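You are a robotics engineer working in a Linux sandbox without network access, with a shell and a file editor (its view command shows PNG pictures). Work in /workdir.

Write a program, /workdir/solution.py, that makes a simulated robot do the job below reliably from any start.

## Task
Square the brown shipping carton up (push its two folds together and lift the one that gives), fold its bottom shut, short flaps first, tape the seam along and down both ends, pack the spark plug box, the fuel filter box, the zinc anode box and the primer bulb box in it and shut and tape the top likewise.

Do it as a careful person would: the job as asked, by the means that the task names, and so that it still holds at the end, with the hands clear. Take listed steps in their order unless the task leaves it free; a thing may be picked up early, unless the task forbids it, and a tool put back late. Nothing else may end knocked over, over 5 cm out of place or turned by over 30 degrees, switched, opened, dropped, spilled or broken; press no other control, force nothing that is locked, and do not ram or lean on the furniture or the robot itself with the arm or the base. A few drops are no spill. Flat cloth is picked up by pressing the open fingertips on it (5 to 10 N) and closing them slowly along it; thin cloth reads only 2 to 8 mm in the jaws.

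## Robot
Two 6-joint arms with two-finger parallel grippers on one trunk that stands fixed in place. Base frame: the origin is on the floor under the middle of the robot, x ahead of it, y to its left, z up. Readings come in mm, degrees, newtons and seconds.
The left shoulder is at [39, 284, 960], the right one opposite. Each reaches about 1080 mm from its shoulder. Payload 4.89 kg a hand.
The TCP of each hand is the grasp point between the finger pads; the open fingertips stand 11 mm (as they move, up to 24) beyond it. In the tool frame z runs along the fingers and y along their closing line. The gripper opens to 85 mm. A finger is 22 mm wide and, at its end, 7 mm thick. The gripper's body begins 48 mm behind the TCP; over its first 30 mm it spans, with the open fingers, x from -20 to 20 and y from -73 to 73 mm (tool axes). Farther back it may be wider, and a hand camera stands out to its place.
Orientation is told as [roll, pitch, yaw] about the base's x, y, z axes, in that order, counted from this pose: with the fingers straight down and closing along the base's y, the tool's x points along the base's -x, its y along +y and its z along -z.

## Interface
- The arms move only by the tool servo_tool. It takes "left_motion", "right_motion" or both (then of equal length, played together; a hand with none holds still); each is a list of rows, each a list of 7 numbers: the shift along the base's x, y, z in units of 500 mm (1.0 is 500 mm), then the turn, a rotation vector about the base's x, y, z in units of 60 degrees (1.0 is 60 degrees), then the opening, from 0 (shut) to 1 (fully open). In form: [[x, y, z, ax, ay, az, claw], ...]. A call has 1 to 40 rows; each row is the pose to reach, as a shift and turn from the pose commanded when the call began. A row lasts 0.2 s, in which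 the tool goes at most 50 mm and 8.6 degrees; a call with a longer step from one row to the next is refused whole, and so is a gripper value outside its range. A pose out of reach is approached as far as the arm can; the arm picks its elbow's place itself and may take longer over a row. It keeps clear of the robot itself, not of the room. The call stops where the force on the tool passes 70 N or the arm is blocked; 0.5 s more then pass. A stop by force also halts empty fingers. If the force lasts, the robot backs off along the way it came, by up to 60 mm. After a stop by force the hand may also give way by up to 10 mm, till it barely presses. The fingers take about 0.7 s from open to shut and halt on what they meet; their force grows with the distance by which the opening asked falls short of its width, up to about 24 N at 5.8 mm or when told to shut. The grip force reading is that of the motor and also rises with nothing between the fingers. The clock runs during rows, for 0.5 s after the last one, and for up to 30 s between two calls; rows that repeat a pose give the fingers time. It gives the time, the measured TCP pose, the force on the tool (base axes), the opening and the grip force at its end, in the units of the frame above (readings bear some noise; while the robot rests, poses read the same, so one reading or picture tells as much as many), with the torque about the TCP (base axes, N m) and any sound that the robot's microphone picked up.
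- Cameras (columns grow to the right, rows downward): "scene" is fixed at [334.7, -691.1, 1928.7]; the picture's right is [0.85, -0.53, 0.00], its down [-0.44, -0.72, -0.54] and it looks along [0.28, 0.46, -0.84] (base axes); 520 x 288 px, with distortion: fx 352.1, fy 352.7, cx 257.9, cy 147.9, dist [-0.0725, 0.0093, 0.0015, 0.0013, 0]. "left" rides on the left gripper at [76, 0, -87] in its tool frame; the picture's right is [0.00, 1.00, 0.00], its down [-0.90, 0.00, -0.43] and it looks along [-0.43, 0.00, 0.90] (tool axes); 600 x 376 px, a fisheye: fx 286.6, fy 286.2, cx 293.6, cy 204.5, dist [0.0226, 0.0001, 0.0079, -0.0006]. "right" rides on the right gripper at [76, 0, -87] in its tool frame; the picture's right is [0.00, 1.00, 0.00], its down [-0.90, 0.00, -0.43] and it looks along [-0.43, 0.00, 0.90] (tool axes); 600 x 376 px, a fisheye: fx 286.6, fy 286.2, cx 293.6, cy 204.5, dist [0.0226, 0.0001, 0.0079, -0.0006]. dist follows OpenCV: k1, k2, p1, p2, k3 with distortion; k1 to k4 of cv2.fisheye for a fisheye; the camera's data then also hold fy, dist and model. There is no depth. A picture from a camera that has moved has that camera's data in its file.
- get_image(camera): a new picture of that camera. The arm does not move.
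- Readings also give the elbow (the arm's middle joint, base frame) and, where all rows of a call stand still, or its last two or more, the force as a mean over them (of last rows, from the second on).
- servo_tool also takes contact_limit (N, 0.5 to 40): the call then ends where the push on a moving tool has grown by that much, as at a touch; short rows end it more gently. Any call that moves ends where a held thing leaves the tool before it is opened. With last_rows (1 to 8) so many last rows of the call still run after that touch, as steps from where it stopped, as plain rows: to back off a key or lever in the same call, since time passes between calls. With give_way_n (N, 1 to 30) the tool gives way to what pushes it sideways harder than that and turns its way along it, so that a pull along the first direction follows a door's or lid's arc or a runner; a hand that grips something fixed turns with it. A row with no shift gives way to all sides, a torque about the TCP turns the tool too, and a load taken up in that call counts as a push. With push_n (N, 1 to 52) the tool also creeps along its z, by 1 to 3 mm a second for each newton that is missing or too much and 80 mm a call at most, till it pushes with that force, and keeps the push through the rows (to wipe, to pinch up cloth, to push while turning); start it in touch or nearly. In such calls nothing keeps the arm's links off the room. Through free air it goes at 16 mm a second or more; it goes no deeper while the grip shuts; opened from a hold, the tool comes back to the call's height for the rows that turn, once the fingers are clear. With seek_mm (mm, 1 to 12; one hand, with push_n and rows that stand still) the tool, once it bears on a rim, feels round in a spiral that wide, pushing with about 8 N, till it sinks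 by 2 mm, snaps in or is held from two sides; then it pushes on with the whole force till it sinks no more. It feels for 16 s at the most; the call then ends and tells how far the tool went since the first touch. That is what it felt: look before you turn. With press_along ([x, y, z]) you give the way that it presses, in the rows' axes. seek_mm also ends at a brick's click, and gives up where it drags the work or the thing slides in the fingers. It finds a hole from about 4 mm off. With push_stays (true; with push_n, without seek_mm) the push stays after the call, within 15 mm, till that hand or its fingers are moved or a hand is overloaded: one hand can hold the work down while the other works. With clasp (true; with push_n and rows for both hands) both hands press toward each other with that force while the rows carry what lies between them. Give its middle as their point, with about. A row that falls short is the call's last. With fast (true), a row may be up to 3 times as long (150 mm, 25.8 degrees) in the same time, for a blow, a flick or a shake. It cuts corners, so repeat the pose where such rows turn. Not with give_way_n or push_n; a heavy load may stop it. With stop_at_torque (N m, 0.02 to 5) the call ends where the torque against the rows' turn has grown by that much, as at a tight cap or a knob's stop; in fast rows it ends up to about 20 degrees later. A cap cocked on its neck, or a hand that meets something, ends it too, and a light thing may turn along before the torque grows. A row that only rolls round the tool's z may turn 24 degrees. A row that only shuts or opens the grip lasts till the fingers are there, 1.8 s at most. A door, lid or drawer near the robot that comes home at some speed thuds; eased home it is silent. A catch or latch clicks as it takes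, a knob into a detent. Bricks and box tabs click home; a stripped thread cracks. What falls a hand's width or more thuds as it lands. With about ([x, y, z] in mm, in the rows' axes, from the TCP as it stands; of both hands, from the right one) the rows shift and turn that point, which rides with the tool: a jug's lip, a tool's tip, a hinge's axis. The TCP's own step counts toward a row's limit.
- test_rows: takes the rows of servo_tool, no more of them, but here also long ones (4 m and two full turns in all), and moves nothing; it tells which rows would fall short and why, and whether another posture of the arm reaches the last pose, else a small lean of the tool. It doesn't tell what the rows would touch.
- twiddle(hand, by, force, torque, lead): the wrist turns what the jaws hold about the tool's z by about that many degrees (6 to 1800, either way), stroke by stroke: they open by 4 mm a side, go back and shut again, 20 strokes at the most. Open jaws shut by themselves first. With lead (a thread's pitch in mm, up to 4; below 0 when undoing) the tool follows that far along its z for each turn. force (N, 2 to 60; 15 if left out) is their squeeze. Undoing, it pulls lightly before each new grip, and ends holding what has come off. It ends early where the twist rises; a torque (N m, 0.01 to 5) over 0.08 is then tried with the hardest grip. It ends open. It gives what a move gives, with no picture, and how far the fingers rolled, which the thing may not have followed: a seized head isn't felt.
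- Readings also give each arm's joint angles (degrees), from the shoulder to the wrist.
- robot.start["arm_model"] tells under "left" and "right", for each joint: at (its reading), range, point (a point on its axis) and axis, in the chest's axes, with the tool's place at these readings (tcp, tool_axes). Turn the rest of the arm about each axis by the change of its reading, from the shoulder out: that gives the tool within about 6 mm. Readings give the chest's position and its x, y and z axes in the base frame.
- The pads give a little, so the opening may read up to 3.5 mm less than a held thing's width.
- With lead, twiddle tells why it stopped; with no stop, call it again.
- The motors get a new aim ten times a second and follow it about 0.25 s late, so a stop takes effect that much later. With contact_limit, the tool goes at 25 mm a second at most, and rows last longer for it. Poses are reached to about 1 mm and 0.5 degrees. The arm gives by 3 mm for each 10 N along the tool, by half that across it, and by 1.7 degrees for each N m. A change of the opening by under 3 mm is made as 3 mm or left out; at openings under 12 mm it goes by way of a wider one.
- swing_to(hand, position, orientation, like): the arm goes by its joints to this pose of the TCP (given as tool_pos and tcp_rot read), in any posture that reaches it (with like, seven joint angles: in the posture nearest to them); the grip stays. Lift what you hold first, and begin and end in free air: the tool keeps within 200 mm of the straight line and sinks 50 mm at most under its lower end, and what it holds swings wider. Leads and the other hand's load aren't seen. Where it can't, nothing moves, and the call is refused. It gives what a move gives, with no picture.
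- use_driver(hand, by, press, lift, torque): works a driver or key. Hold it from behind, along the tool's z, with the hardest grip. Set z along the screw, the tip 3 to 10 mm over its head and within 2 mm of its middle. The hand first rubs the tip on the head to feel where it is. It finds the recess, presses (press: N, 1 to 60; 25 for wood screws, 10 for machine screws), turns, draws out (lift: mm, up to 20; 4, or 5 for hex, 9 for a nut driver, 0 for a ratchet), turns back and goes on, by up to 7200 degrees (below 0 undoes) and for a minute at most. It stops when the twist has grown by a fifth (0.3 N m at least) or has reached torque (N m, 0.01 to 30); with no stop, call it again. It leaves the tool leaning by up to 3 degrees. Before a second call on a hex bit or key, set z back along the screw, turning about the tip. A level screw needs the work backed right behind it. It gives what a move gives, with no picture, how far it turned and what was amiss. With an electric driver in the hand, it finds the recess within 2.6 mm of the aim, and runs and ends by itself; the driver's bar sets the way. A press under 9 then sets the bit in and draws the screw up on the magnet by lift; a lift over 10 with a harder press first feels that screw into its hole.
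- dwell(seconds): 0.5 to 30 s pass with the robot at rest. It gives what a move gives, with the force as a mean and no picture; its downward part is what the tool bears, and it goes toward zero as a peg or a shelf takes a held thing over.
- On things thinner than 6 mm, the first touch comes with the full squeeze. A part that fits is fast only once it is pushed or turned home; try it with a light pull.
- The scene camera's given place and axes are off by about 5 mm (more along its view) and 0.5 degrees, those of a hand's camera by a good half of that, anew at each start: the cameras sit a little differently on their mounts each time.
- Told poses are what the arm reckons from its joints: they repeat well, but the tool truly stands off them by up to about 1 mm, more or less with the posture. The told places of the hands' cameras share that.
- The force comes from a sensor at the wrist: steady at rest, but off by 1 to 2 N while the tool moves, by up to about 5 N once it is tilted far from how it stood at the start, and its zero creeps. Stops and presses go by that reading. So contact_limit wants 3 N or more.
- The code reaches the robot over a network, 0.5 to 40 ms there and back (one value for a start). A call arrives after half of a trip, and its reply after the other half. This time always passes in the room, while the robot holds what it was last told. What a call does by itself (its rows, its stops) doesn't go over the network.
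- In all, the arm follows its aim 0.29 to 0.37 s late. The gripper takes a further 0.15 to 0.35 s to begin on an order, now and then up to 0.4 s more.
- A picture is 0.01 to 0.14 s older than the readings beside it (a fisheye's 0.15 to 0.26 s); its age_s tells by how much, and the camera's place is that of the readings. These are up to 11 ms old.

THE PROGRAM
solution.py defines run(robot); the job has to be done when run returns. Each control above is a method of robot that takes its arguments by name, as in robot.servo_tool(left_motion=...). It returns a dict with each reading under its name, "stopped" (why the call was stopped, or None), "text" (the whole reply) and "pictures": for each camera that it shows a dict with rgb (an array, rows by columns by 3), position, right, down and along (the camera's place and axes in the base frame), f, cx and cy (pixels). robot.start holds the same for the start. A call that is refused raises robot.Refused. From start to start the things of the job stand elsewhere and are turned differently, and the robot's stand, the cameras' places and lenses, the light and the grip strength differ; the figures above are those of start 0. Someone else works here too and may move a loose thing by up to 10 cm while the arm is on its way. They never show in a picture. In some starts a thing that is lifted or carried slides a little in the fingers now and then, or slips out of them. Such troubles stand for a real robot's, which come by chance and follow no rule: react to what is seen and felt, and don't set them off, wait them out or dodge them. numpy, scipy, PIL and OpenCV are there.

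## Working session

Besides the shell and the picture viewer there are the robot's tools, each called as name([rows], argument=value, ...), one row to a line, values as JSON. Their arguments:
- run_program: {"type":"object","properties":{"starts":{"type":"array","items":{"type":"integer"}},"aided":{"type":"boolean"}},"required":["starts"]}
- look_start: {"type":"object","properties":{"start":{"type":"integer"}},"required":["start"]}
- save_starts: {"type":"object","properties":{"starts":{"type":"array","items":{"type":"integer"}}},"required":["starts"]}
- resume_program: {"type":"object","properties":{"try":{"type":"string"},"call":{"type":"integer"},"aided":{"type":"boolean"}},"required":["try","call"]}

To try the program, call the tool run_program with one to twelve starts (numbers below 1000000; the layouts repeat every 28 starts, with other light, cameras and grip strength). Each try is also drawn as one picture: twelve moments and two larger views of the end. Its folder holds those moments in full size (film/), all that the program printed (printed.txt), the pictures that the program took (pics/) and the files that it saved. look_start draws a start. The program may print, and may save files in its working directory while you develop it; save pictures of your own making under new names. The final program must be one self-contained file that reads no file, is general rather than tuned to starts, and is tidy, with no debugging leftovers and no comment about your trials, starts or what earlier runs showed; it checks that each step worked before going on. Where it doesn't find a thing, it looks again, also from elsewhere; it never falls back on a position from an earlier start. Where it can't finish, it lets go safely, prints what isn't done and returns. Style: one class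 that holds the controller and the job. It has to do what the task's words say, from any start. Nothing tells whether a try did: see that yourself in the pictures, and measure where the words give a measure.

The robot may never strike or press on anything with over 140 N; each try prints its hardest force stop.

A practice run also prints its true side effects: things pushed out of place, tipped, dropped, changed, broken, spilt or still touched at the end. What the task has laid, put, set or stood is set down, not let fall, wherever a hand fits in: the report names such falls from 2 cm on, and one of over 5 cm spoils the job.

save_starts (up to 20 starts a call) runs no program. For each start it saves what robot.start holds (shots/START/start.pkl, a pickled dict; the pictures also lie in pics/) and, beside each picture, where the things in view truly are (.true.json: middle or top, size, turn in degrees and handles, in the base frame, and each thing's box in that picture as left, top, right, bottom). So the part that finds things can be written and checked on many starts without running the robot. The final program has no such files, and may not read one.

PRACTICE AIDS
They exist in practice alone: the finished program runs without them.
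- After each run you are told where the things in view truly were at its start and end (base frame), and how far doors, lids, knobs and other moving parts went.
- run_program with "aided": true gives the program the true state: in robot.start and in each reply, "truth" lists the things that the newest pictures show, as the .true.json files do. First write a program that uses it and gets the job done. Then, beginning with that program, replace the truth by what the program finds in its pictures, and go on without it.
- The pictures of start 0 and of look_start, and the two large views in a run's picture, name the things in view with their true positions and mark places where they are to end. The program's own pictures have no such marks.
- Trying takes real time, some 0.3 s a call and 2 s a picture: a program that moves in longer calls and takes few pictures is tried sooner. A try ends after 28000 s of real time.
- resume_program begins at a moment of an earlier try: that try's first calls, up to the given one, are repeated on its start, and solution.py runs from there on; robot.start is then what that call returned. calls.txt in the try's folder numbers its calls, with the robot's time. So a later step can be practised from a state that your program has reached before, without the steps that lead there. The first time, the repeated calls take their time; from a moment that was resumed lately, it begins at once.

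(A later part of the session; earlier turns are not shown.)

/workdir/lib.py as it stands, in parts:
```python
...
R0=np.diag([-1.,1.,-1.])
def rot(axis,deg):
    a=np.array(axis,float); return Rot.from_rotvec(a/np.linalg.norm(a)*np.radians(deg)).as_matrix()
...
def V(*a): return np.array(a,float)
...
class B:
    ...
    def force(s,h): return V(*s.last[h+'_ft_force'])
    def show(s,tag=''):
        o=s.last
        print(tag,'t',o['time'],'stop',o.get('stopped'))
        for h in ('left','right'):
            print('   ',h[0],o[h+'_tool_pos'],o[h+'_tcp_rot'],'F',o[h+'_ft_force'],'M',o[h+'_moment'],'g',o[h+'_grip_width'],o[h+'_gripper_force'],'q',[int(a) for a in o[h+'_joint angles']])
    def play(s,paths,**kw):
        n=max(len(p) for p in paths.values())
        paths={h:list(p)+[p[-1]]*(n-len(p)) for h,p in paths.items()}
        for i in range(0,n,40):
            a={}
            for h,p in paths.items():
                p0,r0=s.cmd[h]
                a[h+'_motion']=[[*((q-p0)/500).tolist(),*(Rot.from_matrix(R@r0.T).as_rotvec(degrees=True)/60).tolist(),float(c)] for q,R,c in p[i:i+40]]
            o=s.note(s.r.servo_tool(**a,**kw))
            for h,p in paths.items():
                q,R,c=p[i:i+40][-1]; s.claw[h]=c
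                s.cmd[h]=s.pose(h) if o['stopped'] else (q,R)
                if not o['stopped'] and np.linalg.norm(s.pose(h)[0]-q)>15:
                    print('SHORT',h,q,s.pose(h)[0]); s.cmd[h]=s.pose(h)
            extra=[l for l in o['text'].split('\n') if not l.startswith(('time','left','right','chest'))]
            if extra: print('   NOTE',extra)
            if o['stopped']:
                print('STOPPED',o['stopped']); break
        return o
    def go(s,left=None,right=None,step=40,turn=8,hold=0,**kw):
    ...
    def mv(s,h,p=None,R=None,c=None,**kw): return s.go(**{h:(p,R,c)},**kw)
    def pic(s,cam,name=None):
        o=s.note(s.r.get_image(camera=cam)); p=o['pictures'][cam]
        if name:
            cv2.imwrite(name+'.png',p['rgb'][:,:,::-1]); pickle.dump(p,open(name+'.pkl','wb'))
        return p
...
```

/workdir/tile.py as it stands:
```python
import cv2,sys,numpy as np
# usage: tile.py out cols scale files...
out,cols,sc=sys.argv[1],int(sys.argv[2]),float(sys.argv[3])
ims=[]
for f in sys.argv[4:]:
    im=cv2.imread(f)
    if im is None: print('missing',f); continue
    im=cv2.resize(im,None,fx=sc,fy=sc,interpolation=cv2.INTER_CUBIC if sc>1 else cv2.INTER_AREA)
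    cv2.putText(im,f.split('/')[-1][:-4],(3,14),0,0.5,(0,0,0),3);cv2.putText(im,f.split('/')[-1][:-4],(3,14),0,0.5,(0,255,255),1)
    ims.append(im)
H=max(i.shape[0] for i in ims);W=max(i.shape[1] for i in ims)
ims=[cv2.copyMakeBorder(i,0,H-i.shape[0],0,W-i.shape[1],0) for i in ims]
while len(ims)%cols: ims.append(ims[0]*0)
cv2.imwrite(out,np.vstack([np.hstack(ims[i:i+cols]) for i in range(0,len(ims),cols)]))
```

View /workdir/v/t.png

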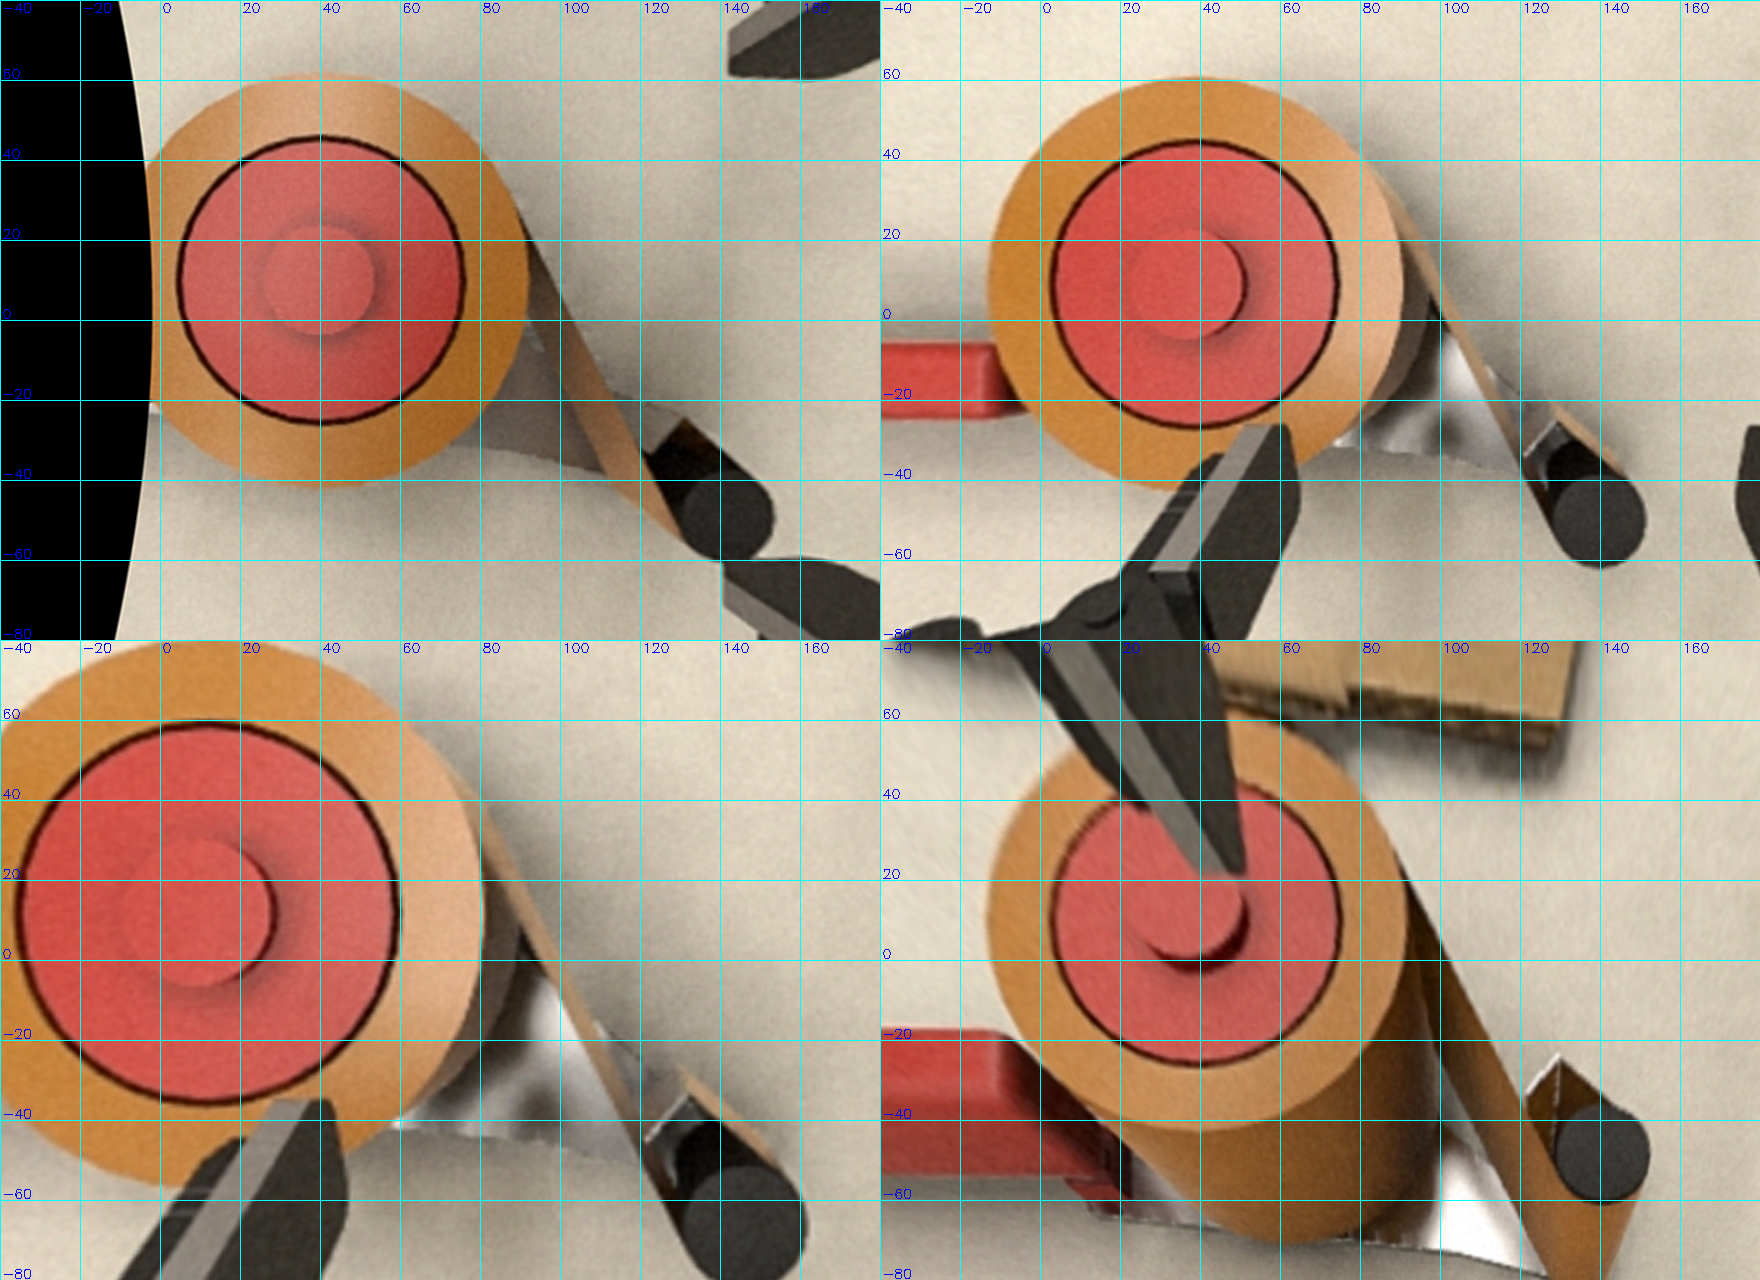

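View /workdir/v/u.png

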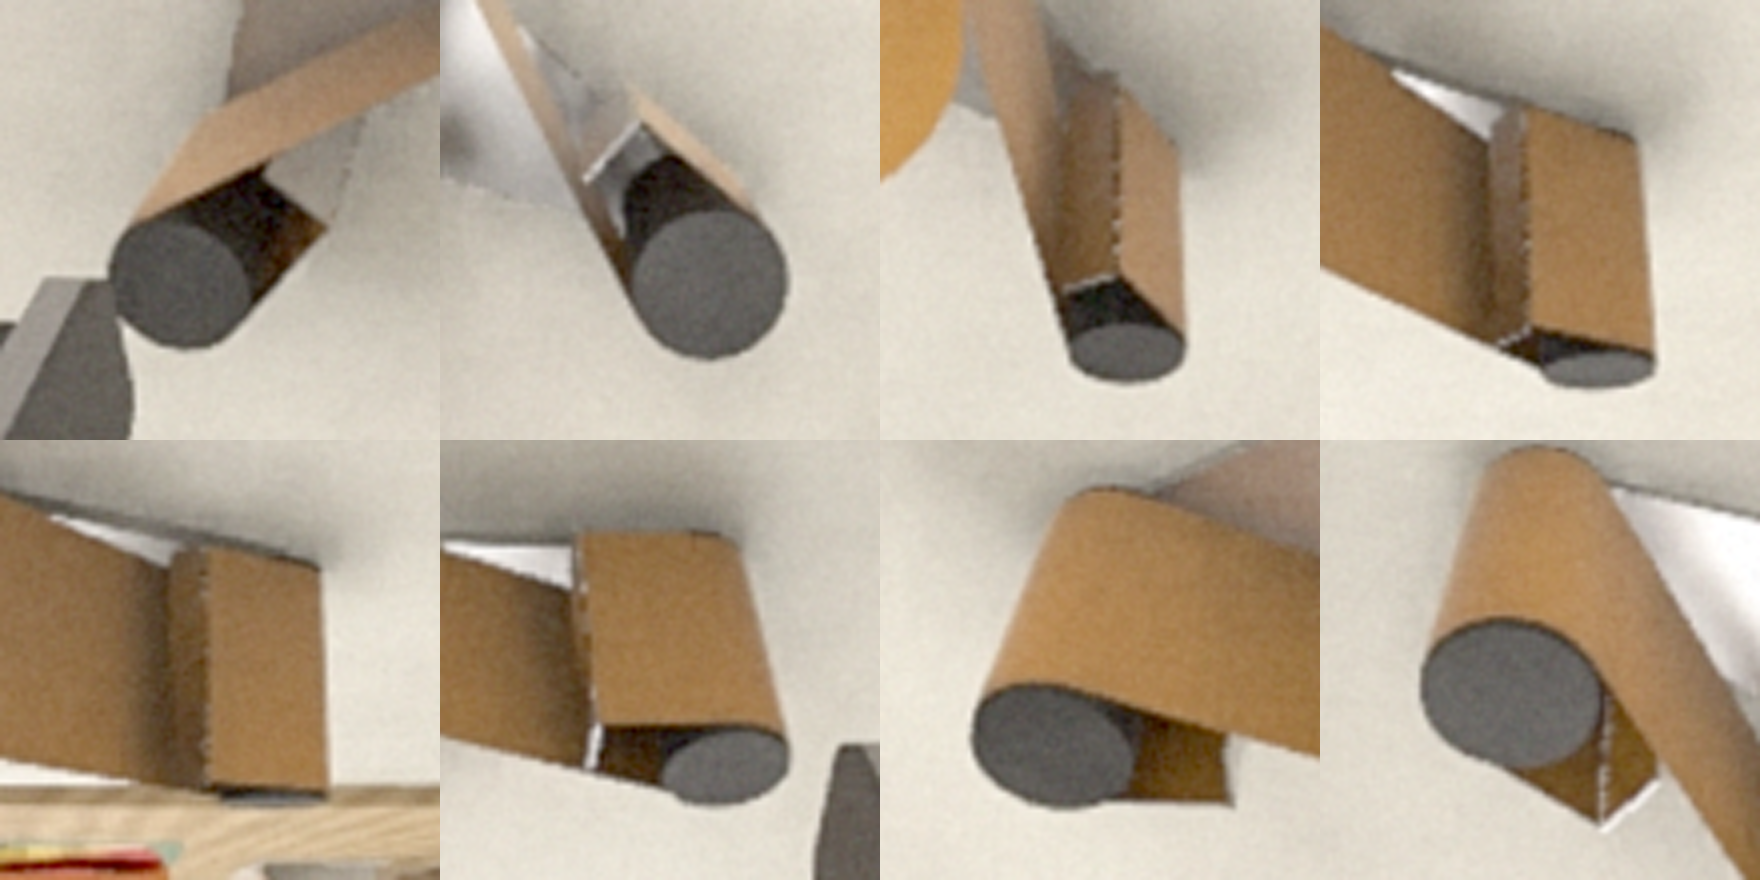

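```bash
cd /workdir
cat >> base.py <<'E'
    def ang(s):
        return ' '.join(f"{n.replace('brown shipping carton ','').replace(' flap','').replace('bottom','B').replace('top','T').replace(' ','')}={t['now']:.0f}" for n,t in sorted(s.truth.items()) if 'now' in t)
    def st(s,tag=''):
        o=s.last; c=s.truth.get('brown shipping carton',{})
        print(tag,f"t{o['time']}",'L',V(*o['left_tool_pos']),'F',V(*o['left_ft_force']),'R',V(*o['right_tool_pos']),'F',V(*o['right_ft_force']),'|',c.get('centre'),c.get('yaw'),c.get('tilt'),s.ang())
E
cat base.py kin.py cam.py > lib.py; cat > e1.py <<'E'
def run(robot):
    b=B(robot)
    c=V(775,-45,740); ex=V(1,0,0); ey=V(0,1,0); ez=V(0,0,1)
    aL,aR=40,25
    RL=rot(ex,-aL)@R0; RR=rot(ex,aR)@R0
    print(RL[:,2],RR[:,2])
    # point = upper edge of closed tip
    def tcpL(e): return e-24*RL[:,2]+7*RL[:,1]
    def tcpR(e): return e-24*RR[:,2]-7*RR[:,1]
    eL=c+ey*122; eR=c-ey*275
    b.go(left=(tcpL(eL+ez*60),RL,0),right=(tcpR(eR+ez*60),RR,0),hold=3); b.st()
    b.mv('left',tcpL(eL+ez*20)); b.mv('left',tcpL(eL),contact_limit=4,step=3); b.st('L down')
    b.mv('left',b.cmd['left'][0]+ez*1.5)
    b.mv('right',tcpR(eR+ez*20)); b.mv('right',tcpR(eR-5*ez),contact_limit=4,step=3); b.st('R down')
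    b.mv('right',b.cmd['right'][0]+ez*1.5); b.st()
    b.mv('left',b.cmd['left'][0]-ey*15); b.st('L in')
    b.pic('right','a0'); b.pic('left','a1')
    b.mv('right',b.cmd['right'][0]+ey*35,contact_limit=6,step=3); b.st('R in')
    p0=b.cmd['right'][0].copy()
    for th in [4,6,9,12,16,20,30,40,50,60,70]:
        t=np.radians(th); t0=np.radians(2)
        b.mv('right',p0+ez*150*(np.sin(t)-np.sin(t0))+ey*(150*(np.cos(t0)-np.cos(t))+1),step=8); b.st(f'th{th}')
    b.pic('scene','a2'); b.pic('right','a3'); b.st()
E
cat lib.py e1.py > solution.py; cat > show.sh <<'E'
#!/bin/bash
# show.sh cols scale files...
d=$(ls -d /workdir/runs/* | tail -1); cd $d; echo $d; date; c=$1; s=$2; shift; shift; python3 /workdir/tile.py /workdir/v/t.png $c $s $@
E
chmod +x show.sh
```

```text
(no output)
```

run_program(starts=[20], aided=true)

```text
start 20: the program ran to its end; ended at 26 s after 24 calls; force stops 0; side effects: kit carton left is still touched; picture: runs/006_start20/film.png
truly, at the start (base frame, mm): brown shipping carton middle [775.0, -45.0, 742.0], turned -90.0 degrees; spark plug box middle [653.0, 298.0, 754.0], turned 78.0 degrees; brown shipping carton inside top [730.0, -45.0, 818.0], turned -90.0 degrees; fuel filter box middle [782.0, 233.0, 760.0], turned -82.0 degrees; zinc anode box middle [946.0, 152.0, 755.0], turned -36.0 degrees; primer bulb box middle [643.0, 135.0, 761.0], turned 31.0 degrees; brown shipping carton back bottom flap middle [686.0, -195.0, 751.0], turned to 0.0 degrees (shut 90.0, open 0.0); brown shipping carton back wall middle [775.0, -195.0, 751.0], turned to 178.0 degrees (shut 90.0, open 0.0); brown shipping carton front bottom flap middle [686.0, -45.0, 742.0], turned to 0.0 degrees (shut 90.0, open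 0.0); brown shipping carton left bottom flap middle [690.0, -10.0, 748.0], turned to 0.0 degrees (shut 90.0, open 0.0); brown shipping carton back top flap middle [864.0, -195.0, 751.0], turned to 0.0 degrees (shut 90.0, open 0.0); brown shipping carton left wall middle [775.0, -10.0, 748.0], turned to 2.0 degrees (shut 90.0, open 0.0); red tape gun middle [794.0, -456.0, 769.0], turned 10.0 degrees; brown shipping carton front top flap middle [864.0, -45.0, 742.0], turned to 0.0 degrees (shut 90.0, open 0.0); brown shipping carton left top flap middle [860.0, -10.0, 748.0], turned to 0.0 degrees (shut 90.0, open 0.0)
truly, at the end (base frame, mm): brown shipping carton middle [775.0, -41.0, 742.0], turned -90.0 degrees; spark plug box middle [653.0, 298.0, 754.0], turned 78.0 degrees; brown shipping carton inside top [731.0, -41.0, 818.0], turned -90.0 degrees; fuel filter box middle [782.0, 233.0, 760.0], turned -82.0 degrees; zinc anode box middle [946.0, 152.0, 755.0], turned -36.0 degrees; primer bulb box middle [643.0, 135.0, 761.0], turned 31.0 degrees; brown shipping carton left wall middle [775.0, -6.0, 748.0], turned to 2.0 degrees (shut 90.0, open 0.0); brown shipping carton left bottom flap middle [690.0, -6.0, 748.0], turned to 0.0 degrees (shut 90.0, open 0.0); brown shipping carton left top flap middle [860.0, -6.0, 748.0], turned to 0.0 degrees (shut 90.0, open 0.0); brown shipping carton front bottom flap middle [687.0, -41.0, 742.0], turned to 0.0 degrees (shut 90.0, open 0.0); brown shipping carton front top flap middle [864.0, -41.0, 742.0], turned to 0.0 degrees (shut 90.0, open 0.0); brown shipping carton back wall middle [775.0, -191.0, 751.0], turned to 178.0 degrees (shut 90.0, open 0.0); brown shipping carton back bottom flap middle [686.0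, -191.0, 751.0], turned to 0.2 degrees (shut 90.0, open 0.0); brown shipping carton back top flap middle [864.0, -191.0, 751.0], turned to 0.2 degrees (shut 90.0, open 0.0); red tape gun middle [794.0, -456.0, 769.0], turned 10.0 degrees; carton leaflet middle [1159.0, -120.0, 873.0], turned -90.0 degrees
truly, parts that move: brown shipping carton back bottom flap turns from 90 (shut) to 0 (open) degrees: 0 at the start, 0 to 0.2 on the way, 0.2 at the end; brown shipping carton back wall turns from 90 (shut) to 0 (open) degrees: 178 at the start, 178 to 178 on the way, 178 at the end; brown shipping carton front bottom flap turns from 90 (shut) to 0 (open) degrees: 0 at the start, 0 to 0 on the way, 0 at the end; brown shipping carton left bottom flap turns from 90 (shut) to 0 (open) degrees: 0 at the start, 0 to 0 on the way, 0 at the end; brown shipping carton back top flap turns from 90 (shut) to 0 (open) degrees: 0 at the start, 0 to 0.2 on the way, 0.2 at the end; brown shipping carton left wall turns from 90 (shut) to 0 (open) degrees: 2 at the start, 2 to 2 on the way, 2 at the end; brown shipping carton front top flap turns from 90 (shut) to 0 (open) degrees: 0 at the start, 0 to 0 on the way, 0 at the end; brown shipping carton left top flap turns from 90 (shut) to 0 (open) degrees: 0 at the start, 0 to 0 on the way, 0 at the end
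rontB=0 frontT=0 leftB=0 leftT=0 leftwall=2 rightB=-0 rightwall=2
th6 t15.3 L [775.   86.  762.8] F [0.8 1.9 1.3] R [ 774.6 -313.9  782.1] F [-0.6 -4.  -1.8] | [775.0, -41.0, 745.0] -90.0 2 backB=0 backT=0 backwall=178 frontB=0 frontT=0 leftB=0 leftT=0 leftwall=2 rightB=-0 rightwall=2
th9 t16.1 L [775.4  86.2 762.7] F [0.8 1.7 0.9] R [ 774.8 -313.7  790.2] F [-0.3 -3.7 -1.3] | [775.0, -41.0, 747.0] -90.0 3 backB=0 backT=0 backwall=178 frontB=0 frontT=0 leftB=0 leftT=0 leftwall=2 rightB=-0 rightwall=2
th12 t17.0 L [775.3  86.4 762.7] F [0.8 2.1 0.7] R [ 774.7 -312.3  797.4] F [ 0.  -4.2 -1.1] | [775.0, -41.0, 749.0] -90.0 4 backB=0 backT=0 backwall=178 frontB=0 frontT=0 leftB=0 leftT=0 leftwall=2 rightB=-0 rightwall=2
th16 t18.1 L [775.4  86.6 762.6] F [0.8 2.8 0.8] R [ 774.8 -310.1  807.8] F [-0.3 -5.2 -1.4] | [775.0, -40.0, 752.0] -90.0 6 backB=0 backT=0 backwall=178 frontB=0 frontT=0 leftB=0 leftT=0 leftwall=2 rightB=-0 rightwall=2
th20 t19.1 L [775.4  86.7 763.5] F [0.6 3.2 2.2] R [ 774.7 -307.9  818.6] F [-0.5 -5.8 -1.5] | [775.0, -39.0, 756.0] -90.0 7 backB=0 backT=0 backwall=178 frontB=0 frontT=0 leftB=0 leftT=0 leftwall=2 rightB=-0 rightwall=2
th30 t20.6 L [775.2  85.7 763.6] F [0.7 0.3 2.6] R [ 774.6 -294.5  841.6] F [-0.1 -0.7 -1.2] | [775.0, -41.0, 742.0] -90.0 0 backB=0 backT=0 backwall=178 frontB=0 frontT=0 leftB=0 leftT=0 leftwall=2 rightB=0 rightwall=2
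th40 t22.0 L [775.2  85.8 763.5] F [ 0.8 -0.3  2.9] R [ 775.1 -279.2  863.1] F [-0.4 -0.5 -0.2] | [775.0, -41.0, 742.0] -90.0 0 backB=0 backT=0 backwall=178 frontB=0 frontT=0 leftB=0 leftT=0 leftwall=2 rightB=0 rightwall=2
th50 t23.4 L [775.2  85.8 763.5] F [ 0.9 -0.3  2.9] R [ 775.2 -261.2  881.6] F [-0.7 -1.1 -0.6] | [775.0, -41.0, 742.0] -90.0 0 backB=0 backT=0 backwall=178 frontB=0 frontT=0 leftB=0 leftT=0 leftwall=2 rightB=0 rightwall=2
th60 t24.9 L [775.2  85.8 763.4] F [ 0.7 -0.2  2.8] R [ 775.1 -239.5  896.2] F [-0.1 -1.4 -1.1] | [775.0, -41.0, 742.0] -90.0 0 backB=0 backT=0 backwall=178 frontB=0 frontT=0 leftB=0 leftT=0 leftwall=2 rightB=0 rightwall=2
th70 t26.4 L [775.2  85.8 763.4] F [ 0.8 -0.3  3.1] R [ 774.6 -216.   907.8] F [-0.7 -1.1 -0.7] | [775.0, -41.0, 742.0] -90.0 0 backB=0 backT=0 backwall=178 frontB=0 frontT=0 leftB=0 leftT=0 leftwall=2 rightB=0 rightwall=2
 t26.4 L [775.2  85.8 763.4] F [ 0.8 -0.3  3.1] R [ 774.6 -216.   907.8] F [-0.7 -1.1 -0.7] | [775.0, -41.0, 742.0] -90.0 0 backB=0 backT=0 backwall=178 frontB=0 frontT=0 leftB=0 leftT=0 leftwall=2 rightB=0 rightwall=2
```

```bash
cd /workdir; ./show.sh 2 1.0 a0.png a1.png a2.png a3.png; head -12 $(ls -d runs/* | tail -1)/printed.txt
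```

```text
/workdir/runs/006_start20
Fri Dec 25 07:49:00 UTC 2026
[ 0.  -0.6 -0.8] [ 0.   0.4 -0.9]
 t3.3 L [774.6  98.4 813.9] F [ 0.7 -0.6  0.4] R [ 775.3 -336.7  818.8] F [-0.5 -0.9 -0.9] | [775.0, -45.0, 742.0] -90.0 0 backB=0 backT=0 backwall=178 frontB=0 frontT=0 leftB=0 leftT=0 leftwall=2
   NOTE ["stopped in row 7 (left hand): the force on the tool changed by as much as was asked; the commanded pose now lies on the row's line, as far along as the tool got"]
STOPPED stopped in row 7 (left hand): the force on the tool changed by as much as was asked; the commanded pose now lies on the row's line, as far along as the tool got
L down t6.0 L [775.1  98.5 761.4] F [ 0.9 -0.9  1.2] R [ 775.1 -336.6  819.1] F [-0.4 -0.6 -0.9] | [775.0, -45.0, 742.0] -90.0 0 backB=0 backT=0 backwall=178 frontB=0 frontT=0 leftB=0 leftT=0 leftwall=2
   NOTE ["stopped in row 5 (right hand): the force on the tool changed by as much as was asked; the commanded pose now lies on the row's line, as far along as the tool got"]
STOPPED stopped in row 5 (right hand): the force on the tool changed by as much as was asked; the commanded pose now lies on the row's line, as far along as the tool got
R down t9.3 L [775.1  98.3 762.4] F [ 1.1 -1.   0.3] R [ 775.6 -336.3  770.2] F [-0.5 -0.5 -0.2] | [775.0, -45.0, 742.0] -90.0 0 backB=0 backT=0 backwall=178 frontB=0 frontT=0 leftB=0 leftT=0 leftwall=2
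 t10.2 L [775.1  98.3 762.4] F [ 1.1 -1.   0.4] R [ 775.4 -336.4  771.1] F [ 0.  -0.6 -0.4] | [775.0, -45.0, 742.0] -90.0 0 backB=0 backT=0 backwall=178 frontB=0 frontT=0 leftB=0 leftT=0 leftwall=2
L in t11.0 L [774.8  83.2 762.7] F [ 1.  -1.   0.3] R [ 775.3 -336.3  771.1] F [-0.3 -0.7 -0.2] | [775.0, -45.0, 742.0] -90.0 0 backB=0 backT=0 backwall=178 frontB=0 frontT=0 leftB=0 leftT=0 leftwall=2
   NOTE ["stopped in row 10 (right hand): the force on the tool changed by as much as was asked; the commanded pose now lies on the row's line, as far along as the tool got"]
STOPPED stopped in row 10 (right hand): the force on the tool changed by as much as was asked; the commanded pose now lies on the row's line, as far along as the tool got
```

View /workdir/v/t.png

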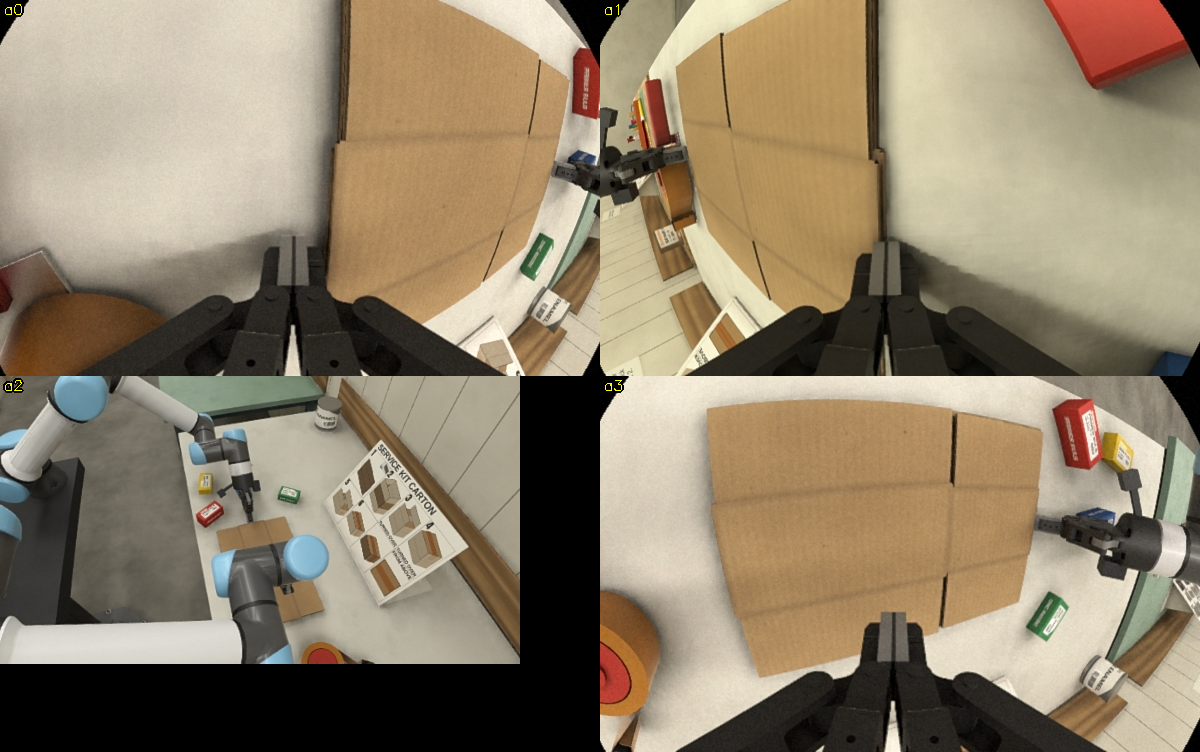

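```bash
cd /workdir; python3 - <<'E'
s=open('base.py').read()
s=s.replace("if not l.startswith(('time','left','right','chest'))]","if not l.startswith(('time','left','right','chest','stopped in row'))]")
s=s.replace("print('STOPPED',o['stopped']); break","""
                if 'as much as was asked' not in o['stopped']: print('STOPPED',o['stopped'][:150])
                break""")
s=s[:s.index("    def ang(s):")]+'''    def ang(s):
        g=lambda n: f"{s.truth['brown shipping carton '+n]['now']:.0f}" if 'brown shipping carton '+n in s.truth else '-'
        return 'W '+g('left wall')+' B(l,r,f,b) '+','.join(g(a+' bottom flap') for a in('left','right','front','back'))+' T '+','.join(g(a+' top flap') for a in('left','right','front','back'))
    def st(s,tag='',hs='LR'):
        o=s.last; c=s.truth.get('brown shipping carton',{})
        f=lambda v,k=0: ','.join(f'{a:.{k}f}' for a in v)
        print(tag,*[f"{h[0].upper()} {f(o[h+'_tool_pos'])} F {f(o[h+'_ft_force'],1)}" for h in('left','right') if h[0].upper() in hs],'|',f(c.get('centre',[])),c.get('yaw'),c.get('tilt'),s.ang())
'''
open('base.py','w').write(s)
s=open('e1.py').read()
s=s[:s.index("    b.pic('right','a0')")]+'''    b.pic('scene')
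    b.mv('right',b.cmd['right'][0]+ey*35,contact_limit=5,step=3); b.st('R in')
    b.mv('right',b.cmd['right'][0]+ez*6+ey*1); b.st('up')
    for k in range(14):
        b.mv('right',b.cmd['right'][0]+ey*1.5+ez*0.5,hold=1); b.st(f'{k}')
        if b.truth['brown shipping carton left wall']['now']>12: break
    b.pic('scene','a2'); b.pic('right','a3'); b.pic('left','a1'); b.st()
'''
s=s.replace("; b.st('L down')","").replace("; b.st('R down')","").replace("    print(RL[:,2],RR[:,2])\n","")
open('e1.py','w').write(s)
E
cat base.py kin.py cam.py > lib.py; cat lib.py e1.py > solution.py
```

```text
(no output)
```

run_program(starts=[20], aided=true)

```text
start 20: the program ran to its end; ended at 29 s after 28 calls; force stops 0; side effects: kit carton left is still touched; picture: runs/007_start20/film.png
truly, at the start (base frame, mm): brown shipping carton middle [775.0, -45.0, 742.0], turned -90.0 degrees; spark plug box middle [653.0, 298.0, 754.0], turned 78.0 degrees; brown shipping carton inside top [730.0, -45.0, 818.0], turned -90.0 degrees; fuel filter box middle [782.0, 233.0, 760.0], turned -82.0 degrees; zinc anode box middle [946.0, 152.0, 755.0], turned -36.0 degrees; primer bulb box middle [643.0, 135.0, 761.0], turned 31.0 degrees; brown shipping carton back bottom flap middle [686.0, -195.0, 751.0], turned to 0.0 degrees (shut 90.0, open 0.0); brown shipping carton back wall middle [775.0, -195.0, 751.0], turned to 178.0 degrees (shut 90.0, open 0.0); brown shipping carton front bottom flap middle [686.0, -45.0, 742.0], turned to 0.0 degrees (shut 90.0, open 0.0); brown shipping carton left bottom flap middle [690.0, -10.0, 748.0], turned to 0.0 degrees (shut 90.0, open 0.0); brown shipping carton back top flap middle [864.0, -195.0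, 751.0], turned to 0.0 degrees (shut 90.0, open 0.0); brown shipping carton left wall middle [775.0, -10.0, 748.0], turned to 2.0 degrees (shut 90.0, open 0.0); red tape gun middle [794.0, -456.0, 769.0], turned 10.0 degrees; brown shipping carton front top flap middle [864.0, -45.0, 742.0], turned to 0.0 degrees (shut 90.0, open 0.0); brown shipping carton left top flap middle [860.0, -10.0, 748.0], turned to 0.0 degrees (shut 90.0, open 0.0)
truly, at the end (base frame, mm): brown shipping carton middle [775.0, -41.0, 742.0], turned -90.0 degrees; spark plug box middle [653.0, 298.0, 754.0], turned 78.0 degrees; brown shipping carton inside top [731.0, -41.0, 818.0], turned -90.0 degrees; fuel filter box middle [782.0, 233.0, 760.0], turned -82.0 degrees; zinc anode box middle [946.0, 152.0, 755.0], turned -36.0 degrees; primer bulb box middle [643.0, 135.0, 761.0], turned 31.0 degrees; brown shipping carton right wall middle [775.0, -227.0, 744.0], turned to 2.0 degrees (shut 90.0, open 0.0); brown shipping carton left wall middle [775.0, -6.0, 748.0], turned to 2.0 degrees (shut 90.0, open 0.0); brown shipping carton back wall middle [775.0, -191.0, 751.0], turned to 178.0 degrees (shut 90.0, open 0.0); brown shipping carton right bottom flap middle [690.0, -226.0, 744.0], turned to -0.0 degrees (shut 90.0, open 0.0); brown shipping carton left bottom flap middle [691.0, -6.0, 748.0], turned to 0.0 degrees (shut 90.0, open 0.0); brown shipping carton left top flap middle [860.0, -7.0, 748.0], turned to 0.0 degrees (shut 90.0, open 0.0); brown shipping carton back top flap middle [864.0, -192.0, 751.0], turned to 0.0 degrees (shut 90.0, open 0.0); brown shipping carton back bottom flap middle [686.0, -191.0, 751.0], turned to 0.0 degrees (shut 90.0, open 0.0); brown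 shipping carton front bottom flap middle [686.0, -41.0, 742.0], turned to 0.0 degrees (shut 90.0, open 0.0); brown shipping carton front top flap middle [864.0, -42.0, 742.0], turned to 0.0 degrees (shut 90.0, open 0.0)
truly, parts that move: brown shipping carton back bottom flap turns from 90 (shut) to 0 (open) degrees: 0 at the start, 0 to 0 on the way, 0 at the end; brown shipping carton back wall turns from 90 (shut) to 0 (open) degrees: 178 at the start, 178 to 178 on the way, 178 at the end; brown shipping carton front bottom flap turns from 90 (shut) to 0 (open) degrees: 0 at the start, 0 to 0 on the way, 0 at the end; brown shipping carton left bottom flap turns from 90 (shut) to 0 (open) degrees: 0 at the start, 0 to 0 on the way, 0 at the end; brown shipping carton back top flap turns from 90 (shut) to 0 (open) degrees: 0 at the start, 0 to 0 on the way, 0 at the end; brown shipping carton left wall turns from 90 (shut) to 0 (open) degrees: 2 at the start, 2 to 2 on the way, 2 at the end; brown shipping carton front top flap turns from 90 (shut) to 0 (open) degrees: 0 at the start, 0 to 0 on the way, 0 at the end; brown shipping carton left top flap turns from 90 (shut) to 0 (open) degrees: 0 at the start, 0 to 0 on the way, 0 at the end
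 L 775,98,814 F 0.7,-0.6,0.4 R 775,-337,819 F -0.5,-0.9,-0.9 | 775,-45,742 -90.0 0 W 2 B(l,r,f,b) 0,-,0,0 T 0,-,0,0
 L 775,98,763 F 0.8,-1.1,0.4 R 776,-337,772 F -0.3,-0.9,-0.6 | 775,-45,742 -90.0 0 W 2 B(l,r,f,b) 0,-,0,0 T 0,-,0,0
L in L 775,83,763 F 1.2,-0.8,-0.1 R 776,-337,772 F -0.1,-0.8,-0.7 | 775,-45,742 -90.0 0 W 2 B(l,r,f,b) 0,-,0,0 T 0,-,0,0
R in L 775,85,764 F 1.0,-0.5,0.5 R 775,-314,772 F -0.2,-0.8,-1.4 | 775,-41,742 -90.0 0 W 2 B(l,r,f,b) 0,-,0,0 T 0,-,0,0
up L 775,85,764 F 0.9,-1.1,0.2 R 775,-314,777 F -0.3,-1.4,-0.8 | 775,-41,742 -90.0 0 W 2 B(l,r,f,b) 0,-,0,0 T 0,-,0,0
0 L 775,85,764 F 0.8,-0.9,0.3 R 775,-312,778 F -0.6,-1.2,-1.3 | 775,-41,742 -90.0 0 W 2 B(l,r,f,b) 0,-,0,0 T 0,-,0,0
1 L 775,85,764 F 0.8,-0.9,0.1 R 775,-311,779 F 0.4,-0.8,-0.9 | 775,-41,742 -90.0 0 W 2 B(l,r,f,b) 0,-,0,0 T 0,-,0,0
2 L 775,85,764 F 0.9,-1.1,0.4 R 775,-309,779 F 0.0,-0.5,-1.0 | 775,-41,742 -90.0 0 W 2 B(l,r,f,b) 0,-,0,0 T 0,-,0,0
3 L 775,85,764 F 0.9,-1.1,0.3 R 776,-308,780 F -0.2,-1.0,-1.1 | 775,-41,742 -90.0 0 W 2 B(l,r,f,b) 0,-,0,0 T 0,-,0,0
4 L 775,85,764 F 0.9,-0.7,0.3 R 775,-306,780 F -0.5,-1.1,-1.2 | 775,-41,742 -90.0 0 W 2 B(l,r,f,b) 0,-,0,0 T 0,-,0,0
5 L 775,85,764 F 0.9,-1.0,0.3 R 775,-305,781 F -0.3,-1.6,-0.9 | 775,-41,742 -90.0 0 W 2 B(l,r,f,b) 0,-,0,0 T 0,-,0,0
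6 L 775,85,764 F 0.9,-0.9,0.3 R 775,-303,781 F -0.4,-0.9,-1.2 | 775,-41,742 -90.0 0 W 2 B(l,r,f,b) 0,-,0,0 T 0,-,0,0
7 L 775,85,764 F 0.9,-0.9,0.4 R 775,-302,782 F 0.0,-0.7,-0.4 | 775,-41,742 -90.0 0 W 2 B(l,r,f,b) 0,-,0,0 T 0,-,0,0
8 L 775,85,764 F 0.8,-0.9,0.3 R 776,-300,782 F 0.1,-1.0,-0.6 | 775,-41,742 -90.0 0 W 2 B(l,r,f,b) 0,-,0,0 T 0,-,0,0
9 L 775,85,764 F 0.7,-0.9,0.4 R 775,-299,783 F -0.3,-1.4,-0.9 | 775,-41,742 -90.0 0 W 2 B(l,r,f,b) 0,-,0,0 T 0,-,0,0
10 L 775,85,764 F 0.8,-1.0,0.2 R 776,-297,783 F -0.3,-1.1,-0.7 | 775,-41,742 -90.0 0 W 2 B(l,r,f,b) 0,-,0,0 T 0,-,0,0
11 L 775,85,764 F 0.8,-1.0,0.3 R 776,-296,784 F 0.1,-0.8,-1.0 | 775,-41,742 -90.0 0 W 2 B(l,r,f,b) 0,-,0,0 T 0,-,0,0
12 L 775,85,764 F 0.9,-1.1,0.1 R 775,-294,784 F -0.3,-0.9,-1.1 | 775,-41,742 -90.0 0 W 2 B(l,r,f,b) 0,-,0,0 T 0,-,0,0
13 L 775,85,764 F 0.9,-1.0,0.2 R 776,-293,785 F -0.6,-0.4,-1.1 | 775,-41,742 -90.0 0 W 2 B(l,r,f,b) 0,-,0,0 T 0,-,0,0
 L 775,85,764 F 0.9,-1.0,0.2 R 776,-293,785 F -0.6,-0.4,-1.1 | 775,-41,742 -90.0 0 W 2 B(l,r,f,b) 0,-0,0,0 T 0,-,0,0
```

```bash
cd /workdir; python3 - <<'E'
s=open('e1.py').read()
s=s[:s.index("    b.mv('right',b.cmd['right'][0]+ez*6")]+'''    W=lambda: b.truth['brown shipping carton left wall']['now']
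    for k in range(12):
        b.mv('right',b.cmd['right'][0]+ey*1.5,hold=1); b.st(f'{k}')
        if W()>6 or b.force('right')[1]<-24: break
    for k in range(10):
        b.mv('right',b.cmd['right'][0]+ez*4+ey*0.5,hold=1); b.st(f'u{k}')
    b.pic('right','a3'); b.pic('left','a1'); b.st()
'''
open('e1.py','w').write(s)
E
cat lib.py e1.py > solution.py
```

```text
(no output)
```

run_program(starts=[20], aided=true)

```text
start 20: the program ran to its end; ended at 37 s after 34 calls; force stops 0; side effects: kit carton back is still touched; kit carton left is still touched; picture: runs/008_start20/film.png
truly, at the start (base frame, mm): brown shipping carton middle [775.0, -45.0, 742.0], turned -90.0 degrees; spark plug box middle [653.0, 298.0, 754.0], turned 78.0 degrees; brown shipping carton inside top [730.0, -45.0, 818.0], turned -90.0 degrees; fuel filter box middle [782.0, 233.0, 760.0], turned -82.0 degrees; zinc anode box middle [946.0, 152.0, 755.0], turned -36.0 degrees; primer bulb box middle [643.0, 135.0, 761.0], turned 31.0 degrees; brown shipping carton back bottom flap middle [686.0, -195.0, 751.0], turned to 0.0 degrees (shut 90.0, open 0.0); brown shipping carton back wall middle [775.0, -195.0, 751.0], turned to 178.0 degrees (shut 90.0, open 0.0); brown shipping carton front bottom flap middle [686.0, -45.0, 742.0], turned to 0.0 degrees (shut 90.0, open 0.0); brown shipping carton left bottom flap middle [690.0, -10.0, 748.0], turned to 0.0 degrees (shut 90.0, open 0.0); brown shipping carton back top flap middle [864.0, -195.0, 751.0], turned to 0.0 degrees (shut 90.0, open 0.0); brown shipping carton left wall middle [775.0, -10.0, 748.0], turned to 2.0 degrees (shut 90.0, open 0.0); red tape gun middle [794.0, -456.0, 769.0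], turned 10.0 degrees; brown shipping carton front top flap middle [864.0, -45.0, 742.0], turned to 0.0 degrees (shut 90.0, open 0.0); brown shipping carton left top flap middle [860.0, -10.0, 748.0], turned to 0.0 degrees (shut 90.0, open 0.0)
truly, at the end (base frame, mm): brown shipping carton middle [776.0, -33.0, 753.0], turned -90.0 degrees; spark plug box middle [653.0, 298.0, 754.0], turned 78.0 degrees; brown shipping carton inside top [732.0, -25.0, 829.0], turned -90.0 degrees; fuel filter box middle [782.0, 233.0, 760.0], turned -82.0 degrees; zinc anode box middle [946.0, 152.0, 755.0], turned -36.0 degrees; primer bulb box middle [643.0, 135.0, 761.0], turned 31.0 degrees; brown shipping carton left wall middle [776.0, 3.0, 756.0], turned to 2.1 degrees (shut 90.0, open 0.0); brown shipping carton right wall middle [776.0, -217.0, 775.0], turned to 2.1 degrees (shut 90.0, open 0.0); brown shipping carton back wall middle [776.0, -181.0, 778.0], turned to 178.0 degrees (shut 90.0, open 0.0); brown shipping carton left bottom flap middle [691.0, 3.0, 756.0], turned to 0.0 degrees (shut 90.0, open 0.0); brown shipping carton left top flap middle [861.0, 2.0, 756.0], turned to 0.0 degrees (shut 90.0, open 0.0); brown shipping carton right top flap middle [861.0, -217.0, 775.0], turned to -0.0 degrees (shut 90.0, open 0.0); brown shipping carton right bottom flap middle [691.0, -216.0, 775.0], turned to -0.0 degrees (shut 90.0, open 0.0); brown shipping carton back top flap middle [865.0, -181.0, 778.0], turned to 0.0 degrees (shut 90.0, open 0.0); brown shipping carton back bottom flap middle [687.0, -181.0, 778.0], turned to 0.0 degrees (shut 90.0, open 0.0); brown shipping carton front bottom flap middle [687.0, -33.0, 753.0], turned to 0.0 degrees (shut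 90.0, open 0.0)
truly, parts that move: brown shipping carton back bottom flap turns from 90 (shut) to 0 (open) degrees: 0 at the start, 0 to 0 on the way, 0 at the end; brown shipping carton back wall turns from 90 (shut) to 0 (open) degrees: 178 at the start, 177.9 to 178 on the way, 178 at the end; brown shipping carton front bottom flap turns from 90 (shut) to 0 (open) degrees: 0 at the start, 0 to 0 on the way, 0 at the end; brown shipping carton left bottom flap turns from 90 (shut) to 0 (open) degrees: 0 at the start, 0 to 0 on the way, 0 at the end; brown shipping carton back top flap turns from 90 (shut) to 0 (open) degrees: 0 at the start, 0 to 0 on the way, 0 at the end; brown shipping carton left wall turns from 90 (shut) to 0 (open) degrees: 2 at the start, 2 to 2.1 on the way, 2.1 at the end; brown shipping carton front top flap turns from 90 (shut) to 0 (open) degrees: 0 at the start, 0 to 0 on the way, 0 at the end; brown shipping carton left top flap turns from 90 (shut) to 0 (open) degrees: 0 at the start, 0 to 0 on the way, 0 at the end
 W 2 B(l,r,f,b) 0,-,0,0 T 0,-,0,0
2 L 775,86,763 F 0.5,2.9,0.6 R 775,-313,772 F -0.2,-4.7,-1.3 | 775,-41,742 -90.0 0 W 2 B(l,r,f,b) 0,-,0,0 T 0,-,0,0
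3 L 775,87,763 F 0.9,3.9,1.0 R 775,-312,773 F 0.1,-6.2,0.3 | 776,-40,742 -90.0 0 W 2 B(l,r,f,b) 0,-,0,0 T 0,-,0,0
4 L 775,87,763 F 0.6,4.8,1.0 R 776,-311,773 F -0.7,-7.5,0.2 | 776,-40,742 -90.0 0 W 2 B(l,r,f,b) 0,-,0,0 T 0,-,0,0
5 L 775,88,763 F 0.5,6.3,0.8 R 775,-310,773 F -0.8,-8.9,0.4 | 776,-39,742 -90.0 0 W 2 B(l,r,f,b) 0,-,0,0 T 0,-,0,0
6 L 776,88,764 F 0.5,6.7,2.2 R 775,-309,773 F 0.0,-10.4,0.1 | 776,-38,742 -90.0 0 W 2 B(l,r,f,b) 0,-,0,0 T 0,-,0,0
7 L 776,89,764 F 0.4,8.3,2.6 R 775,-308,773 F -0.2,-11.7,0.1 | 776,-37,742 -90.0 0 W 2 B(l,r,f,b) 0,-,0,0 T 0,-,0,0
8 L 776,89,764 F 0.3,9.4,2.8 R 775,-308,773 F -0.4,-12.8,0.1 | 776,-37,742 -90.0 0 W 2 B(l,r,f,b) 0,-,0,0 T 0,-,0,0
9 L 776,90,764 F 0.3,10.6,2.9 R 776,-306,773 F -0.4,-14.0,-0.5 | 776,-36,742 -90.0 0 W 2 B(l,r,f,b) 0,-,0,0 T 0,-,0,0
10 L 776,90,764 F 0.5,11.2,2.9 R 776,-305,774 F -0.7,-14.2,1.0 | 776,-36,742 -90.0 0 W 2 B(l,r,f,b) 0,-,0,0 T 0,-,0,0
11 L 776,90,764 F 0.8,11.9,2.9 R 776,-304,774 F -0.1,-17.0,1.2 | 776,-35,742 -90.0 0 W 2 B(l,r,f,b) 0,-,0,0 T 0,-,0,0
u0 L 776,90,764 F 0.2,12.7,3.0 R 776,-304,776 F -0.3,-14.9,-1.1 | 776,-35,742 -90.0 0 W 2 B(l,r,f,b) 0,-,0,0 T 0,-,0,0
u1 L 776,91,764 F 0.5,13.0,3.2 R 775,-303,780 F -0.5,-15.7,-1.1 | 776,-35,744 -90.0 1 W 2 B(l,r,f,b) 0,-,0,0 T 0,-,0,0
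u2 L 776,91,764 F 0.4,13.5,3.2 R 776,-303,784 F -0.4,-16.7,-0.9 | 776,-35,745 -90.0 2 W 2 B(l,r,f,b) 0,-,0,0 T 0,-,0,0
u3 L 776,91,764 F 0.4,13.6,3.2 R 776,-302,788 F -0.4,-15.6,-0.8 | 776,-34,746 -90.0 2 W 2 B(l,r,f,b) 0,-,0,0 T 0,-,0,0
u4 L 776,91,764 F 0.4,13.8,3.3 R 776,-302,793 F 0.0,-16.6,-0.1 | 776,-34,747 -90.0 3 W 2 B(l,r,f,b) 0,-,0,0 T 0,-,0,0
u5 L 776,91,765 F 1.1,11.8,4.3 R 776,-301,796 F -0.1,-15.6,0.1 | 776,-34,748 -90.0 3 W 2 B(l,r,f,b) 0,-,0,0 T 0,-,0,0
u6 L 776,91,765 F 0.5,12.5,5.2 R 775,-300,800 F -0.2,-15.5,-0.6 | 776,-34,749 -90.0 4 W 2 B(l,r,f,b) 0,-,0,0 T 0,-,0,0
u7 L 776,91,765 F 0.5,13.0,4.9 R 776,-300,805 F -0.3,-15.8,-0.3 | 776,-33,751 -90.0 5 W 2 B(l,r,f,b) 0,-,0,0 T 0,-,0,0
u8 L 776,91,765 F 0.5,13.2,5.3 R 776,-299,808 F 0.4,-15.6,0.3 | 776,-33,752 -90.0 5 W 2 B(l,r,f,b) 0,-,0,0 T 0,-,0,0
u9 L 776,91,765 F 0.6,13.4,5.3 R 776,-299,812 F -0.1,-15.7,-0.6 | 776,-33,753 -90.0 6 W 2 B(l,r,f,b) 0,-,0,0 T 0,-,0,0
 L 776,91,765 F 0.6,13.4,5.3 R 776,-299,812 F -0.1,-15.7,-0.6 | 776,-33,753 -90.0 6 W 2 B(l,r,f,b) 0,-0,0,0 T 0,-0,0,0
```

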